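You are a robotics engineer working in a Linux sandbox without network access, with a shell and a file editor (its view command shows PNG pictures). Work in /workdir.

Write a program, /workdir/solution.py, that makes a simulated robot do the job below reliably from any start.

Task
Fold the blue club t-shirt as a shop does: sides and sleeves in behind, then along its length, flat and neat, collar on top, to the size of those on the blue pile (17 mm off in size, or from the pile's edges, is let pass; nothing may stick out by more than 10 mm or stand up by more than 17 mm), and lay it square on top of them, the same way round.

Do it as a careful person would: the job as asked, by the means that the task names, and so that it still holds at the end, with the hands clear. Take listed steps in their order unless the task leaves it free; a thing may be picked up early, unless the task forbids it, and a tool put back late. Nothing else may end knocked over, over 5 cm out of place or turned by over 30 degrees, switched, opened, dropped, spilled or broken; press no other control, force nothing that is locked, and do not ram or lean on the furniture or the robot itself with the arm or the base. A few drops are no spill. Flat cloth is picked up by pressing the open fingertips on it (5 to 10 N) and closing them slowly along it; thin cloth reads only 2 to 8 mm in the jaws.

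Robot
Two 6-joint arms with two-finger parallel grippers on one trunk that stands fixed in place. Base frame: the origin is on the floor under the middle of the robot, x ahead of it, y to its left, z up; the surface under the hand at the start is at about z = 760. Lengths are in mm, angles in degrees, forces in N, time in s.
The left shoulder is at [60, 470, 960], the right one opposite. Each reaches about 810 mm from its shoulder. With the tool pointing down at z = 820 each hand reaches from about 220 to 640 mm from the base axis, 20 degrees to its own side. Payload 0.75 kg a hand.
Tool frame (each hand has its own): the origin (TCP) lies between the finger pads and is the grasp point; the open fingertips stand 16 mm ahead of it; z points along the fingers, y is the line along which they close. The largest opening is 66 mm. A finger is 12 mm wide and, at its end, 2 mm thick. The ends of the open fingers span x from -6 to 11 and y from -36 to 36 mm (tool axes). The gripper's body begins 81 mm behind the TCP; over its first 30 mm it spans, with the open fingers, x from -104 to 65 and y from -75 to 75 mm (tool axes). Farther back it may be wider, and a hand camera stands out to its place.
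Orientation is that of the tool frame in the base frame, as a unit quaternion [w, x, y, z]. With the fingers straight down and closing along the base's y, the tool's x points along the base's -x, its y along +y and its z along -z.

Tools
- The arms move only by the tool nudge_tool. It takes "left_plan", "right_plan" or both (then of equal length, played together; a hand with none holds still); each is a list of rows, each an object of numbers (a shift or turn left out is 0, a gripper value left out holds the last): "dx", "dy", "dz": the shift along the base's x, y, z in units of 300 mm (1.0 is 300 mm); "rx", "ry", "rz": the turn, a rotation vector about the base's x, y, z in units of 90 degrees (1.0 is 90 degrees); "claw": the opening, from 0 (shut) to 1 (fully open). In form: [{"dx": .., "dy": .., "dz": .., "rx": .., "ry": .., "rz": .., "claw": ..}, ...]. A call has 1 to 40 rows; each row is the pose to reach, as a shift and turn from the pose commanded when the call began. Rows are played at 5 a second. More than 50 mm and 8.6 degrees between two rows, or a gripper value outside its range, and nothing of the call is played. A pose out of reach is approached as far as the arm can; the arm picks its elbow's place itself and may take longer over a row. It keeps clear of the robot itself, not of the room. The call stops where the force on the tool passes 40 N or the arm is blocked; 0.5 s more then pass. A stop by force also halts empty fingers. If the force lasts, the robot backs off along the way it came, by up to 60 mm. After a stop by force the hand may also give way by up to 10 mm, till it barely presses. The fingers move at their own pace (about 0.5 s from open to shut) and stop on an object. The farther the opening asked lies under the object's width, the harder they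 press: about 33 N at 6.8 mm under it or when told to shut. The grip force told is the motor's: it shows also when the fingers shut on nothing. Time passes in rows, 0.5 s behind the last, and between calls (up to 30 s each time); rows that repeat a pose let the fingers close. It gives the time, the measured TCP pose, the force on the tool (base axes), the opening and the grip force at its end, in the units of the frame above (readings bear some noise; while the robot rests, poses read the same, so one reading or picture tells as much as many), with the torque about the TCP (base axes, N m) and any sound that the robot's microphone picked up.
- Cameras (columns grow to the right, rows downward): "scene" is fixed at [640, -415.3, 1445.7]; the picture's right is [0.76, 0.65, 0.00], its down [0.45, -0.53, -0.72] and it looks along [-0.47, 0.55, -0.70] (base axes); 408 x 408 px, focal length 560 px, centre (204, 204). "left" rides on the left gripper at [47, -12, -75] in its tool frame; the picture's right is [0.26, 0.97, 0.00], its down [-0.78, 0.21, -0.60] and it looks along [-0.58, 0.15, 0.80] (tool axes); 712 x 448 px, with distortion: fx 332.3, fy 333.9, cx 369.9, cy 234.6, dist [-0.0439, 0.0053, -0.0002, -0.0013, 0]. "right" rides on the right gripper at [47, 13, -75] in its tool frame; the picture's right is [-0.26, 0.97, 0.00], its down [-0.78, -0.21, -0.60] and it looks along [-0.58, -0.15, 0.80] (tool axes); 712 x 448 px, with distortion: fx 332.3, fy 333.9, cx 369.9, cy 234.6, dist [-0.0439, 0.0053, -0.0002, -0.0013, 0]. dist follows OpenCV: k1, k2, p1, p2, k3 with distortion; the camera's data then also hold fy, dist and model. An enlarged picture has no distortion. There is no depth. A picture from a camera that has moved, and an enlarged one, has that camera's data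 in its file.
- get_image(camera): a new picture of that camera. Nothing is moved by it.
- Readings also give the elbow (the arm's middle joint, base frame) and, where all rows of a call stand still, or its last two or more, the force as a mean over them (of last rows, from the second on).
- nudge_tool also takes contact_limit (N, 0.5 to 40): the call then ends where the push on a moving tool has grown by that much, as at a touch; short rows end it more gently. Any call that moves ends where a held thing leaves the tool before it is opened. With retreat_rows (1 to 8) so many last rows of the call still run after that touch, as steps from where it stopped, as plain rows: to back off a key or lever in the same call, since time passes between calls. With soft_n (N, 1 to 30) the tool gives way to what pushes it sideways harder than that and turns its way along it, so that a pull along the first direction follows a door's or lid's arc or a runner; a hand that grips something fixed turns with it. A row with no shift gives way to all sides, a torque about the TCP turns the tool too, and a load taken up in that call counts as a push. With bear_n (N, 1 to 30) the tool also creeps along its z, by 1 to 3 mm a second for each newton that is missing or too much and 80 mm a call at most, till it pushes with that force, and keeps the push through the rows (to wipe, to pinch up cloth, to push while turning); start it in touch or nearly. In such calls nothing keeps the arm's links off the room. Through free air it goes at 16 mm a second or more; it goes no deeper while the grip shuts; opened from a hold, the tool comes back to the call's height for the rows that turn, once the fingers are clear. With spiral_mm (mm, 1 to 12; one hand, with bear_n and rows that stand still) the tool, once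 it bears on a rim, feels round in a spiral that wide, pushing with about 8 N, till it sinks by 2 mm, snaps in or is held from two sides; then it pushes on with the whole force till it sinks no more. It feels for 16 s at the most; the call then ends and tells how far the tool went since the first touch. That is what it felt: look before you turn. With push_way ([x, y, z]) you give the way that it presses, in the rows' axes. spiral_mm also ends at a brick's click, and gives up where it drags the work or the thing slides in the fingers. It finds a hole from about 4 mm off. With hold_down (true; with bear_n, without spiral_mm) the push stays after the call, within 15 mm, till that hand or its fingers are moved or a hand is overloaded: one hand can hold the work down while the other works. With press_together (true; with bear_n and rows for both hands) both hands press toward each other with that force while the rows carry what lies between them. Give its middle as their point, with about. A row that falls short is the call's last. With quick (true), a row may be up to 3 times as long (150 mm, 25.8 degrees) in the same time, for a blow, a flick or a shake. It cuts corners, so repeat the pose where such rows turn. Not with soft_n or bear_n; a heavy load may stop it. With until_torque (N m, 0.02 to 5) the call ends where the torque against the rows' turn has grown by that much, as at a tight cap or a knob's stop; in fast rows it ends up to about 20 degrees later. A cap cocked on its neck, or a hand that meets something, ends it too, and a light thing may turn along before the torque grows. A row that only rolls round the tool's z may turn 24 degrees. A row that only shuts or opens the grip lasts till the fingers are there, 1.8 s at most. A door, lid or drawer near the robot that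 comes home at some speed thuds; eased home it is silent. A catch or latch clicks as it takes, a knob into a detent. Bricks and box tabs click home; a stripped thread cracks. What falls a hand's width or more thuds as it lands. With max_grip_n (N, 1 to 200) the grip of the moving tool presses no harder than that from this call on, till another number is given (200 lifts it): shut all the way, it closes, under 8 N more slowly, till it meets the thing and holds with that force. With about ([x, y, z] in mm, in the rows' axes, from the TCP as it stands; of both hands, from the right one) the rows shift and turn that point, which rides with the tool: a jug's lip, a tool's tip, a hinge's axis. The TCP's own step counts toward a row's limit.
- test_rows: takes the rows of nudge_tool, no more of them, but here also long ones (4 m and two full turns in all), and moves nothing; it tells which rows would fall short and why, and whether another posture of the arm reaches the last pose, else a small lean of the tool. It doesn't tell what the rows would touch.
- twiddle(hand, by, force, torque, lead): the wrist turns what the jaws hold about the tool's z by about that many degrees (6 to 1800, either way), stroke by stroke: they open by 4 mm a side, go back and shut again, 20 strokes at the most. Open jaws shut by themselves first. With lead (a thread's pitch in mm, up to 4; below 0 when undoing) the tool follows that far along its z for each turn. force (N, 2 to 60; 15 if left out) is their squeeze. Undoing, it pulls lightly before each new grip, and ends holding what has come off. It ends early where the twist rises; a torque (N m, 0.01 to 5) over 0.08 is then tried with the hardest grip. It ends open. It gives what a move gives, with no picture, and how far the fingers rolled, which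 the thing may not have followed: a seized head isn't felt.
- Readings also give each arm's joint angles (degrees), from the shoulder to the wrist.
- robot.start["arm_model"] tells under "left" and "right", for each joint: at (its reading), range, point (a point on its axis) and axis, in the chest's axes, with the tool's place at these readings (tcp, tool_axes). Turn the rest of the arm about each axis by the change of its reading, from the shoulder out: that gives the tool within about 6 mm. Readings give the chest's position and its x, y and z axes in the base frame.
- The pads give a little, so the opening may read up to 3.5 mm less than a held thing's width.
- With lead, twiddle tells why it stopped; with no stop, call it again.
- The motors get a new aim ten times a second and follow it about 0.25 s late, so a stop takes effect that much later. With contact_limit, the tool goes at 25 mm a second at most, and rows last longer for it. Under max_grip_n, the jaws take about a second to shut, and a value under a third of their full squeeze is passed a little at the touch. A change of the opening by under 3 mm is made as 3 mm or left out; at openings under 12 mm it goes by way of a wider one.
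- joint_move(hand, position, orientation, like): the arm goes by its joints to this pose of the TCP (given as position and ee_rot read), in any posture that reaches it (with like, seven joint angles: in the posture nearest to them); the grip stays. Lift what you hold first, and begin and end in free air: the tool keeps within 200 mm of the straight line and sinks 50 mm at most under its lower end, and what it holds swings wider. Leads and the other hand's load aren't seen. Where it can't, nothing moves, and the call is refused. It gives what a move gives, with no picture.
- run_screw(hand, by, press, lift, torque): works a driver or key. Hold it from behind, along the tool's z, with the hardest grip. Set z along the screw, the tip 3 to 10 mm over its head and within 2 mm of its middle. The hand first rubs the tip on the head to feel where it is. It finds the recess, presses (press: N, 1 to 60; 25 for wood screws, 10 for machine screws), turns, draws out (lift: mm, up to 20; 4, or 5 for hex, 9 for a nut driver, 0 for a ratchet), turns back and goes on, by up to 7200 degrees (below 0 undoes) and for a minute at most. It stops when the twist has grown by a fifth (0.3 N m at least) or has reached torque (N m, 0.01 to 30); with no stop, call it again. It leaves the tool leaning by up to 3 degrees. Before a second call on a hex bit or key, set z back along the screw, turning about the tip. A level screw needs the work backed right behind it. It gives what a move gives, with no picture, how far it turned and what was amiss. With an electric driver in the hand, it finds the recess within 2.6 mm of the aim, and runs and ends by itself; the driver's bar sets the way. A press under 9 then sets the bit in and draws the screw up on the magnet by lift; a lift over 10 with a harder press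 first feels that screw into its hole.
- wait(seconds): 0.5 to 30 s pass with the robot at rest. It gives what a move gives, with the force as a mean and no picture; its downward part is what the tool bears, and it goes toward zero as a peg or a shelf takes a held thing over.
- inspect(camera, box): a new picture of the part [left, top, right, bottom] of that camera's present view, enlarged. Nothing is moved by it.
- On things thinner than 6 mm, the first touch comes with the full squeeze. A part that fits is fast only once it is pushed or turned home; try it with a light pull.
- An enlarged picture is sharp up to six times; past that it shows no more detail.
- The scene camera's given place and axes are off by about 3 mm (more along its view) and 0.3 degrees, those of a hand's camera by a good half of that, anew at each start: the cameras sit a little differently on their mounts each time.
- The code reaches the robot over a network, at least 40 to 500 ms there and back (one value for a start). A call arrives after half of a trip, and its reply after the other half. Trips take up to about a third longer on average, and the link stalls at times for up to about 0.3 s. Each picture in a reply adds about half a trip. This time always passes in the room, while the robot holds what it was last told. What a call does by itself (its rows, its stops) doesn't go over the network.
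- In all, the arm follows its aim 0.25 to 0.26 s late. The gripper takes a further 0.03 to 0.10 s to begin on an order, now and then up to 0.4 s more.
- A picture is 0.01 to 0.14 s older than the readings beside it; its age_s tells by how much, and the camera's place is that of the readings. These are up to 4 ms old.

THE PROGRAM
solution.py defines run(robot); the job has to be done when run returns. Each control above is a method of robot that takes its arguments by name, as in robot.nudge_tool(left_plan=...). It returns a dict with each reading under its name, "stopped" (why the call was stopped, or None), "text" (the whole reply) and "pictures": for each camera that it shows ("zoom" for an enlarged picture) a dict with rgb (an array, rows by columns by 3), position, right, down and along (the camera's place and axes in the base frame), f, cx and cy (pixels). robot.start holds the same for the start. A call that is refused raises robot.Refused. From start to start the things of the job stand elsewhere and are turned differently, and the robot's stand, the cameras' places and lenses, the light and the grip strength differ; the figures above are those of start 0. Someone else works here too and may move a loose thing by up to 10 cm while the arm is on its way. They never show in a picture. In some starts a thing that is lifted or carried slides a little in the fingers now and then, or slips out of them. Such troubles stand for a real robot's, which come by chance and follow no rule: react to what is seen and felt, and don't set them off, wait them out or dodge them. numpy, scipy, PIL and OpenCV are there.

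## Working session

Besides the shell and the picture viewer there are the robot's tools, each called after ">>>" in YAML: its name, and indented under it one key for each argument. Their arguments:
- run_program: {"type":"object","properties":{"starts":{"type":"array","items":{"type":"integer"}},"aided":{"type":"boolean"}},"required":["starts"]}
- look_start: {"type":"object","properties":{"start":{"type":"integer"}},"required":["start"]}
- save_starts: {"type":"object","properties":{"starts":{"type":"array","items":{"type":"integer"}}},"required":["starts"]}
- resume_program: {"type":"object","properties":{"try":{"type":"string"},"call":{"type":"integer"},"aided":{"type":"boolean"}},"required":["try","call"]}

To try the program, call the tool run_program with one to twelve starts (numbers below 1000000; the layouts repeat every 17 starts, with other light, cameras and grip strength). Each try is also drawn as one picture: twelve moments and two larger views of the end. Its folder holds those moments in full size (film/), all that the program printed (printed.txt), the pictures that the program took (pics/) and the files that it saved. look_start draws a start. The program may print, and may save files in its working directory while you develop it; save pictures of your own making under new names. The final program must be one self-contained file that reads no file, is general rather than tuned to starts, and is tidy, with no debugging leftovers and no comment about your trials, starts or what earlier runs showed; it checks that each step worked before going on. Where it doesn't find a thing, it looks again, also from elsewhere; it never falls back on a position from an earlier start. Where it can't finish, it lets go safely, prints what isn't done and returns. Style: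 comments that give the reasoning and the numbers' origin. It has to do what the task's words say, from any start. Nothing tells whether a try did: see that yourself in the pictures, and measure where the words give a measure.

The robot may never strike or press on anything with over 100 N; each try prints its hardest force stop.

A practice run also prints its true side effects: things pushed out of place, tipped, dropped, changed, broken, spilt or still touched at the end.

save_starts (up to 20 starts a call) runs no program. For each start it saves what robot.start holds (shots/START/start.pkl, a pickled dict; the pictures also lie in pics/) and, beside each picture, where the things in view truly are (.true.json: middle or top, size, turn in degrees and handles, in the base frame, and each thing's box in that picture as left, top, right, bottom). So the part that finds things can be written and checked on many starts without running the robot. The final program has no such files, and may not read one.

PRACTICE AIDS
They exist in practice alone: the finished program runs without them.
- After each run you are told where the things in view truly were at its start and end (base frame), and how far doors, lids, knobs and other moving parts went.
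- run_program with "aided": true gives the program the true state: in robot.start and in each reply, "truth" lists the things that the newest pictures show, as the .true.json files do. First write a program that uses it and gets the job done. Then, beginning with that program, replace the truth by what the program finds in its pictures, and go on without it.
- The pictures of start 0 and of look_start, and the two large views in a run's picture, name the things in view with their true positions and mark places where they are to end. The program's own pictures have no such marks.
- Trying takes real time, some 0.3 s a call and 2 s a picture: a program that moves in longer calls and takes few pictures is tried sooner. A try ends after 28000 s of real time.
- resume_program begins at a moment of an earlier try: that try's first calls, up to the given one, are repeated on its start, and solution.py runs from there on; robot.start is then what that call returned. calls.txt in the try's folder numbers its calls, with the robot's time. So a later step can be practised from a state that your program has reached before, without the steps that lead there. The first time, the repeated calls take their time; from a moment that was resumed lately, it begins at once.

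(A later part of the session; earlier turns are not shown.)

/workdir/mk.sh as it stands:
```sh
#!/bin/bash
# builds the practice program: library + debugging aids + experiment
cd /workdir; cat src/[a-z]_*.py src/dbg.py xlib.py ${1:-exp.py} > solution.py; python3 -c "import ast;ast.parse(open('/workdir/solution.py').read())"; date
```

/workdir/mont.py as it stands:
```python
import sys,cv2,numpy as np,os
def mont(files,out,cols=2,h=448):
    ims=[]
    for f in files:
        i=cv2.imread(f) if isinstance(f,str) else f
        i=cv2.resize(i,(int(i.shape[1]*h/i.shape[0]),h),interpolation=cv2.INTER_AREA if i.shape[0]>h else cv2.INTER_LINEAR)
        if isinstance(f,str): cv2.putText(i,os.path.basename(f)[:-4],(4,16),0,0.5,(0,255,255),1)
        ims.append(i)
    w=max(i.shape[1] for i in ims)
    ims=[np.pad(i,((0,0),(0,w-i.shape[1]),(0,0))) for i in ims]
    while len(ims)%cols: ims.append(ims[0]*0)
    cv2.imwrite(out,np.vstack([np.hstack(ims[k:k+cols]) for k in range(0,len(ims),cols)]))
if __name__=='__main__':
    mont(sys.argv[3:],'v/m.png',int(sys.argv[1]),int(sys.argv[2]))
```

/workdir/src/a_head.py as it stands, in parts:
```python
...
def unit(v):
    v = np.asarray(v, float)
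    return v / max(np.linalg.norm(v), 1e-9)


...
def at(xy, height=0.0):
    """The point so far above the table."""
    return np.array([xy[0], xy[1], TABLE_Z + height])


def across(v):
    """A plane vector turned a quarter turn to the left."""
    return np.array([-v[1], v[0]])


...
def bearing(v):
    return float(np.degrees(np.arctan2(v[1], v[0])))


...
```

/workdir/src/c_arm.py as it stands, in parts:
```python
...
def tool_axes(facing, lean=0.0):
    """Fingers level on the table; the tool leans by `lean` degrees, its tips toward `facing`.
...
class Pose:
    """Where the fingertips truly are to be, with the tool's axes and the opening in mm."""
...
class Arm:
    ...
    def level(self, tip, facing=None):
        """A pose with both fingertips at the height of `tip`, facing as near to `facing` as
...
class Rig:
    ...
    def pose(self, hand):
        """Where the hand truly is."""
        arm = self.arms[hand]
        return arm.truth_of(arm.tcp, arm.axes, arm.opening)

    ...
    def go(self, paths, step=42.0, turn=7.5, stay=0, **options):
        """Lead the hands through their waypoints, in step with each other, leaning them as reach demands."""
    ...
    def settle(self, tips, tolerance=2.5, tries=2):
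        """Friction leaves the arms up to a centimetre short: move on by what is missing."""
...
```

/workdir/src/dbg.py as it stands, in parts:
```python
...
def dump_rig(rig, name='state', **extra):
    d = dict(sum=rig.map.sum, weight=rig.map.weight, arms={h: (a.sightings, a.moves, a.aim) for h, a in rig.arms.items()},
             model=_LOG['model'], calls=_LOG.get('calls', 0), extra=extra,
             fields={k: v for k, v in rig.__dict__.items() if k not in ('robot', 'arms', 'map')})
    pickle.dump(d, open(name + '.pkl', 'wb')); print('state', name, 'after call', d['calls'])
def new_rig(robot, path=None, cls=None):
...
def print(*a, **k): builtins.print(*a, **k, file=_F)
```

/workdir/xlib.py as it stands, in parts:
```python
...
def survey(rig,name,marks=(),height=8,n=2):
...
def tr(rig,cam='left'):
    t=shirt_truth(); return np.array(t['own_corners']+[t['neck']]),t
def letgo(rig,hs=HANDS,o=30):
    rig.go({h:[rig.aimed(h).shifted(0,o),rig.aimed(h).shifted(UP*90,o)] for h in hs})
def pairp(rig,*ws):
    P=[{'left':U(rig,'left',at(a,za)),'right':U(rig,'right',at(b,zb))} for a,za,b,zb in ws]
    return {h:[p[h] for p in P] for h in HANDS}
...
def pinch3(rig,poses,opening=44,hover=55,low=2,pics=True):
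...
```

View /workdir/v/m.png

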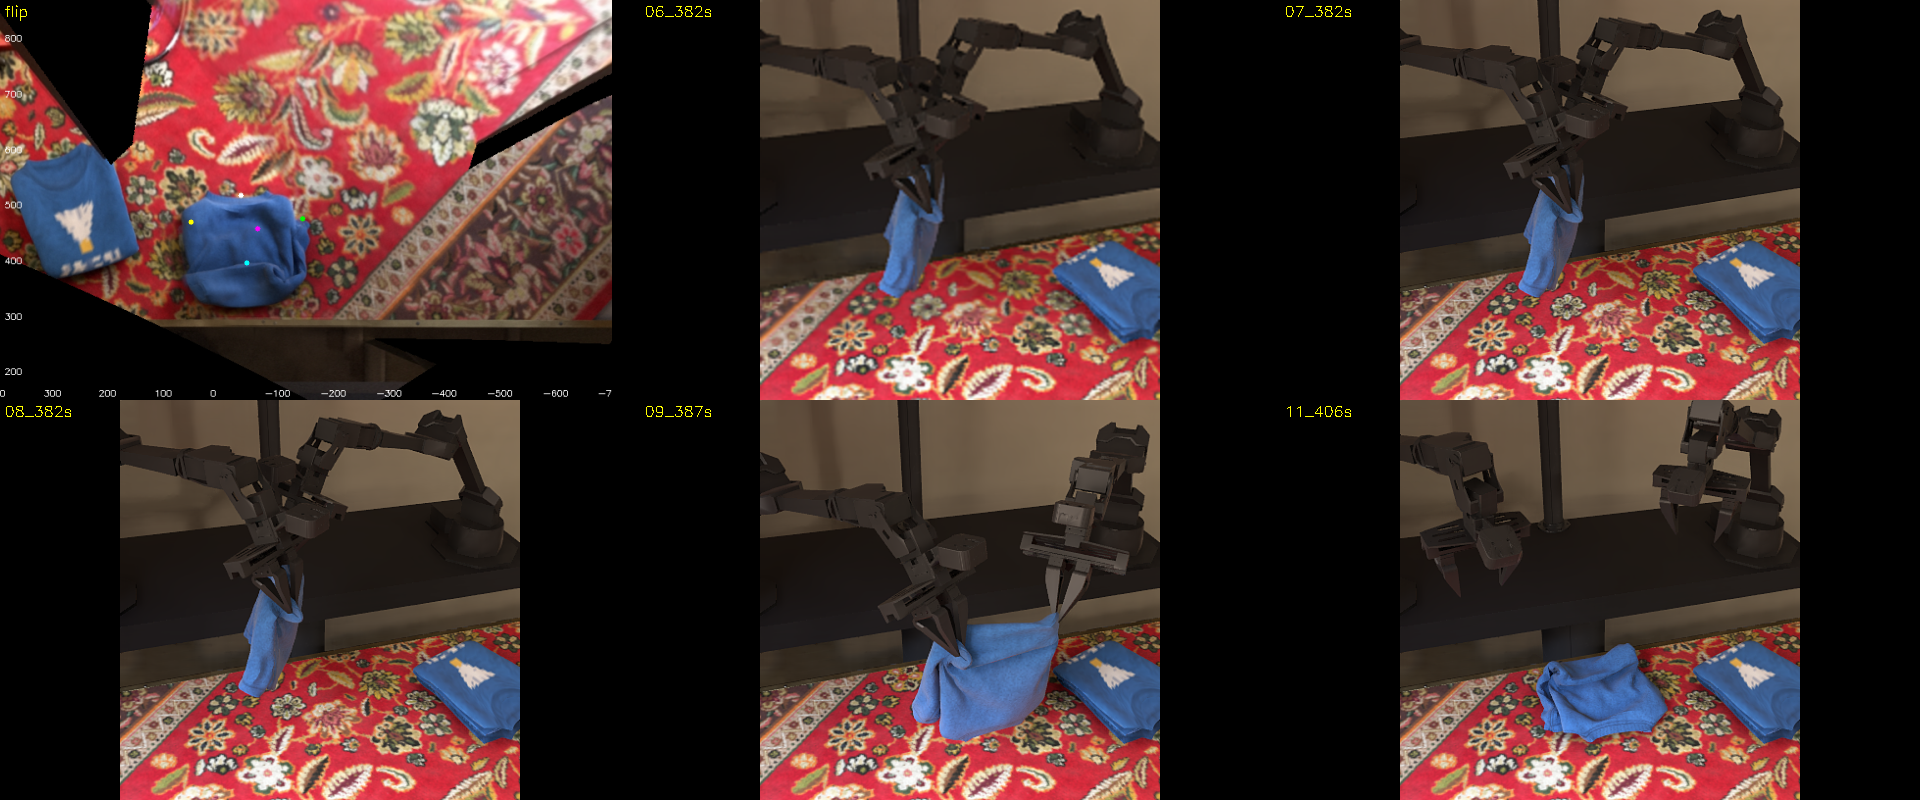

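```bash
cd /workdir
cat >> xlib.py <<'EOF'
def tuck(rig,pts,inward,extra,opening=30,facing={'left':-90,'right':90}):
    poses={h:rig.arms[h].level(at(p),facing[h]) for h,p in pts.items()}
    pinch3(rig,poses,opening=opening,low=2)
    F={h:bearing(-P.axes[:,0]) for h,P in poses.items()}
    p={h:rig.pose(h).tip[:2] for h in pts}
    def path(ws): return {h:[Pose(at(p[h]+inward*s,z),tool_axes(F[h])) for s,z in ws] for h in pts}
    rig.go(path(((8,45),(45,115),(100,160),(140,170))),step=25,stay=2)
    rig.robot.get_image(camera='scene'); print(tr(rig))
    rig.go(path(((135,145),(90,100),(40,52),(5,22),(-extra,12))),step=18)
    rig.settle({h:at(p[h]-inward*extra,12) for h in pts},3,1)
    for h in pts: rig.robot.get_image(camera=h)
    letgo(rig)
EOF
cat > exp.py <<'EOF'
def run(robot):
    rig=new_rig(robot,'/workdir/runs/013_start12/held.pkl')
    L,R=rig.arms['left'],rig.arms['right']
    rig.go(pairp(rig,((265,55),22,(235,-258),55)),step=20); letgo(rig)
    survey(rig,'flat',n=1); dump_rig(rig,'flat')
    H=np.array([420,66.]); d=unit([0.036,-1]); n=across(d)
    tuck(rig,{'left':H-n*97+d*12,'right':H-n*97+d*388},n,12)
    survey(rig,'fold1',n=1); dump_rig(rig,'fold1')
    K,t=tr(rig); H=K[0][:2]-n*157
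    tuck(rig,{'left':H+n*97+d*12,'right':K[4][:2]+n*97-d*33},-n,0)
    survey(rig,'fold2',n=1); dump_rig(rig,'fold2')
EOF
./mk.sh
```

```text
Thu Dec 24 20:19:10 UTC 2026
```

>>> resume_program:
  try: "013_start12"
  call: 136
  aided: true

```text
start 12: the program ran to its end; ended at 357 s after 47 calls; force stops 0; side effects: none; picture: runs/019_start12/film.png
truly, at the start (base frame, mm): blue club t-shirt middle [456.0, -50.0, 782.0], its own corners (two of the hem, then the upper outer ends) [[507.0, -28.0, 763.0], [451.0, -55.0, 762.0], [425.0, 13.0, 761.0], [495.0, -166.0, 762.0]], the middle of its top edge [409.0, -83.0, 762.0], 22% lying open; folded club t-shirt middle [488.0, 257.0, 791.0], turned -72.0 degrees; folded club t-shirt middle [497.0, 267.0, 770.0], turned -74.0 degrees
truly, at the end (base frame, mm): blue club t-shirt middle [419.0, -164.0, 770.0], its own corners (two of the hem, then the upper outer ends) [[441.0, 69.0, 763.0], [361.0, 53.0, 763.0], [438.0, -271.0, 761.0], [453.0, -270.0, 761.0]], the middle of its top edge [433.0, -367.0, 767.0], 54% lying open; folded club t-shirt middle [488.0, 257.0, 791.0], turned -72.0 degrees; folded club t-shirt middle [497.0, 267.0, 770.0], turned -74.0 degrees
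```

```bash
cd /workdir; R=runs/019_start12; grep -v '^   #\|^       \[\|^(array' $R/log.txt | cut -c1-400; grep -i 'reach\|stop' $R/log.txt | cut -c1-300; python3 mont.py 3 400 $R/flat.png $R/fold1.png $R/fold2.png $R/film/07* $R/film/09* $R/film/11*; ls $R/pics/*.png $R/film | xargs -n1 basename | tr '\n' ' '
```

```text
flat {'name': 'blue club t-shirt', 'centre': [428.0, -153.0, 760.0], 'corners': [[257.0, 65.0, 753.0], [271.0, -316.0, 757.0], [671.0, -237.0, 768.0], [570.0, 77.0, 774.0]], 'top_z': 776.0, 'own_corners': [[570.0, 75.0, 764.0], [266.0, 62.0, 756.0], [256.0, -262.0, 682.0], [667.0, -236.0, 761.0]], 'lies_open': 0.94, 'neck': [433.0, -353.0, 762.0]}
state flat after call 141
over {'left': array([ 0. ,  1.1, 19.3]), 'right': array([ 2.1, -1.7, 20.7])}
low {'left': array([-1.8,  4.4,  2. ]), 'right': array([1.3, 0. , 3.2])}
shut {'left': (array([0.2, 2.3, 1.9]), 2.6), 'right': (array([2.9, 2.1, 2.7]), 2.4)}
fold1 {'name': 'blue club t-shirt', 'centre': [446.0, -159.0, 767.0], 'corners': [[303.0, 63.0, 772.0], [323.0, -337.0, 776.0], [656.0, -248.0, 768.0], [558.0, 76.0, 762.0]], 'top_z': 790.0, 'own_corners': [[558.0, 76.0, 762.0], [355.0, 56.0, 762.0], [436.0, -273.0, 761.0], [656.0, -248.0, 768.0]], 'lies_open': 0.76, 'neck': [416.0, -354.0, 762.0]}
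state fold1 after call 162
over {'left': array([-0.1,  1.1, 19.2]), 'right': array([-0.5,  1.5, 13.6])}
low {'left': array([1.2, 1.2, 3.5]), 'right': array([1.4, 1.9, 2.2])}
shut {'left': (array([2.7, 0.7, 3.4]), 2.6), 'right': (array([6. , 2.3, 2.3]), 3.4)}
fold2 {'name': 'blue club t-shirt', 'centre': [419.0, -164.0, 770.0], 'corners': [[311.0, 63.0, 773.0], [338.0, -343.0, 766.0], [526.0, -333.0, 768.0], [503.0, 72.0, 771.0]], 'top_z': 794.0, 'own_corners': [[441.0, 69.0, 763.0], [361.0, 53.0, 763.0], [438.0, -271.0, 761.0], [453.0, -270.0, 761.0]], 'lies_open': 0.54, 'neck': [433.0, -367.0, 767.0]}
state fold2 after call 183
175_right.png 180_left.png 181_right.png 183_left.png 184_right.png 189_left.png 190_right.png 192_left.png 193_right.png 195_scene.png 198_left.png 199_right.png 202_left.png 203_right.png 206_left.png 207_right.png 211_left.png 212_right.png 214_left.png 215_right.png 218_scene.png 221_left.png 222_right.png 225_left.png 226_right.png film: 00_263s.png 01_277s.png 02_277s.png 03_293s.png 04_306s.png 05_306s.png 06_324s.png 07_324s.png 08_342s.png 09_343s.png 10_343s.png 11_357s.png 
```

View /workdir/v/m.png

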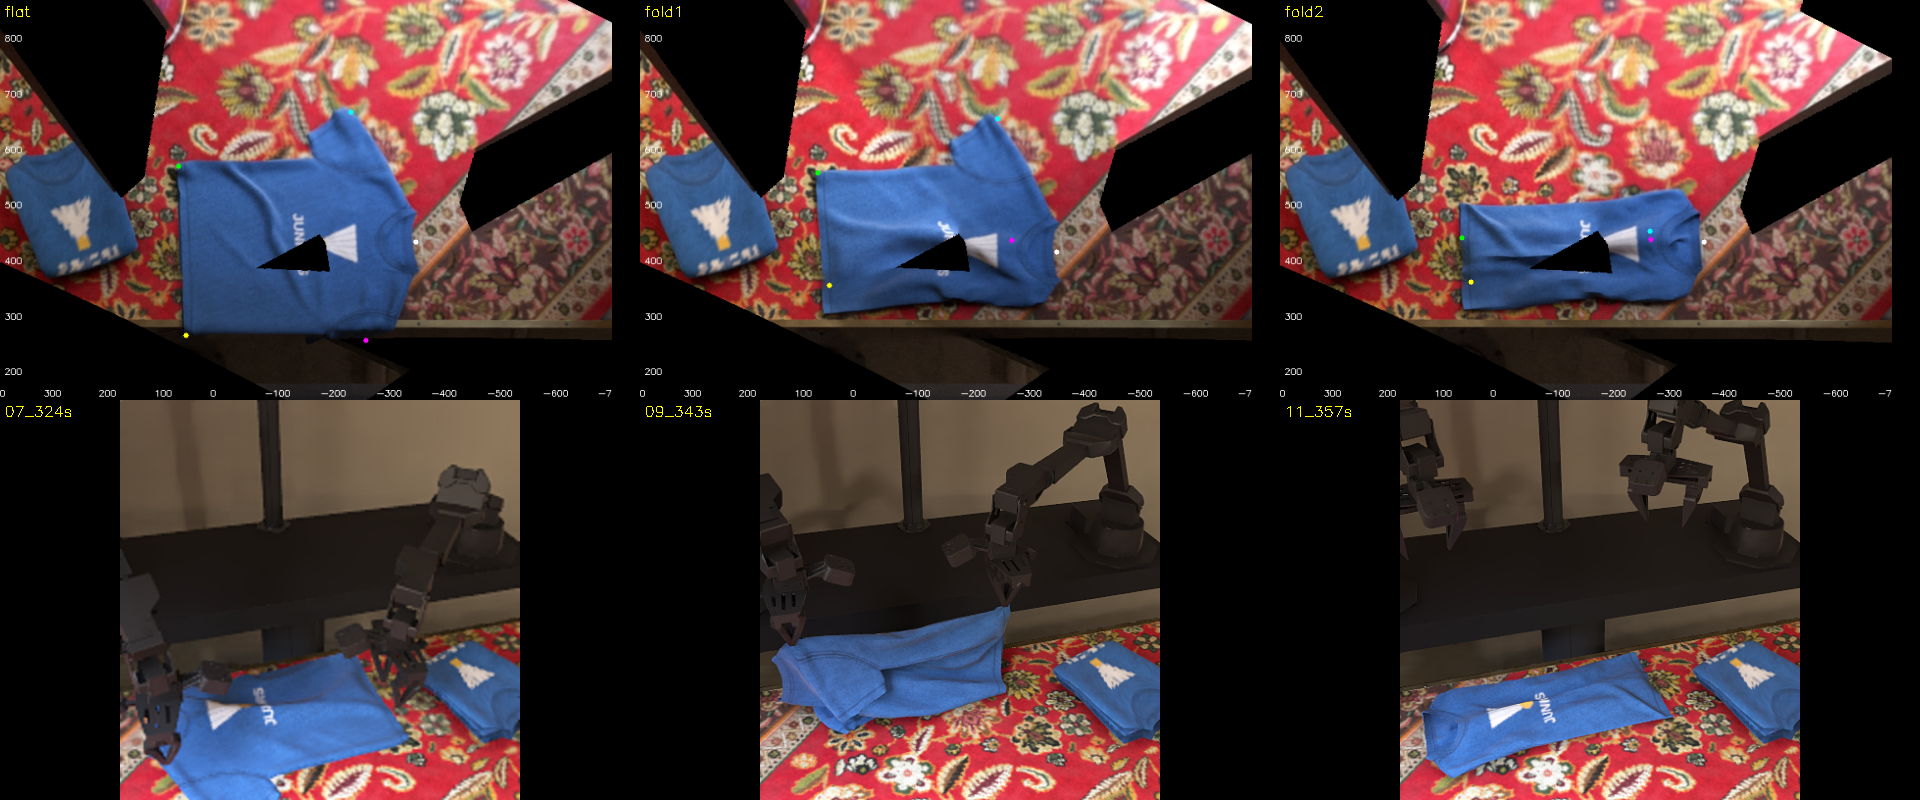

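```bash
cd /workdir; R=runs/019_start12; python3 mont.py 2 450 $R/pics/225_left.png $R/pics/226_right.png $R/pics/221_left.png $R/pics/222_right.png $R/pics/214_left.png $R/pics/215_right.png; grep '^   #' $R/log.txt | cut -c1-180 | tail -16
```

```text
   #150 t=300.9 real=24 n=1  l:[325.2, 52.7, 776.5] w=2.6 F=[-2.1, 5.2, 5.3] r:[339.8, -326.2, 779.1] w=2.4 F=[-2.5, -2.8, 2.9] 
   #153 t=305.8 real=14 n=14  l:[466.3, 57.9, 945.5] w=2.6 F=[-14.2, 14.3, -3.9] r:[478.9, -324.9, 941.5] w=2.4 F=[-9.7, -1.6, -1.6] 
   #155 t=310.4 real=13 n=15  l:[318.4, 56.7, 782.1] w=2.6 F=[7.4, -9.9, -4.0] r:[330.2, -331.4, 786.4] w=2.4 F=[7.0, 2.1, -4.1] 
   #156 t=311.7 real=4 n=2  l:[310.7, 58.1, 793.9] w=2.6 F=[6.5, -10.4, -3.3] r:[325.7, -328.0, 787.7] w=2.4 F=[6.4, 2.0, -5.0] 
   #159 t=315.1 real=6 n=4  l:[310.2, 57.6, 880.0] w=29.8 F=[-0.4, 1.5, -4.8] r:[319.7, -330.9, 874.4] w=30.2 F=[-0.8, 0.0, -5.0] 
   #160 t=318.3 real=1 n=11  l:[339.8, 95.4, 1099.6] w=65.8 F=[-10.1, 13.2, -8.1] r:[335.9, -310.5, 1093.1] w=66.0 F=[-7.2, -3.8, -5.2] 
   #163 t=323.9 real=2 n=11  l:[496.5, 65.3, 829.4] w=65.8 F=[-14.6, 13.1, 0.3] r:[507.1, -326.7, 825.1] w=66.0 F=[-10.7, -3.1, 2.0] 
   #166 t=327.7 real=1 n=1  l:[500.3, 64.3, 805.4] w=29.8 F=[5.3, -4.5, 2.7] r:[512.3, -324.5, 799.5] w=30.0 F=[-3.3, -0.4, 3.1] 
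   #167 t=329.1 real=2 n=2  l:[498.7, 65.5, 792.6] w=29.8 F=[-16.1, 12.8, 1.3] r:[511.8, -320.4, 789.5] w=30.0 F=[-10.6, -2.7, 0.8] 
   #168 t=330.4 real=3 n=2  l:[499.6, 65.5, 776.9] w=29.3 F=[-14.4, 15.3, 4.6] r:[513.8, -320.0, 778.2] w=28.8 F=[-14.1, -3.9, 12.3] 
   #171 t=337.5 real=25 n=1  l:[501.0, 65.0, 776.8] w=2.6 F=[-0.1, 1.2, 3.4] r:[518.3, -319.7, 778.3] w=3.4 F=[-5.3, -0.9, 8.2] 
   #174 t=342.2 real=14 n=13  l:[369.6, 57.1, 938.4] w=2.6 F=[10.3, -13.6, 1.0] r:[381.0, -325.5, 941.7] w=3.4 F=[9.1, 3.1, 0.1] 
   #176 t=346.6 real=16 n=14  l:[499.7, 63.0, 786.6] w=2.6 F=[-15.2, 12.8, 1.5] r:[513.6, -322.8, 785.0] w=3.4 F=[-10.9, -2.5, 2.7] 
   #177 t=347.9 real=6 n=2  r:[519.9, -318.4, 788.0] w=3.4 F=[-9.0, -3.8, 1.5] 
   #180 t=351.2 real=7 n=4  l:[500.7, 64.8, 861.4] w=29.5 F=[7.8, -7.2, -2.2] r:[519.2, -316.8, 865.9] w=30.2 F=[-0.2, -0.3, -4.5] 
   #181 t=354.5 real=2 n=11  l:[342.8, 96.0, 1089.6] w=65.5 F=[-0.4, 2.9, -5.1] r:[338.7, -310.6, 1088.2] w=66.0 F=[0.5, -1.0, -5.8] 
```

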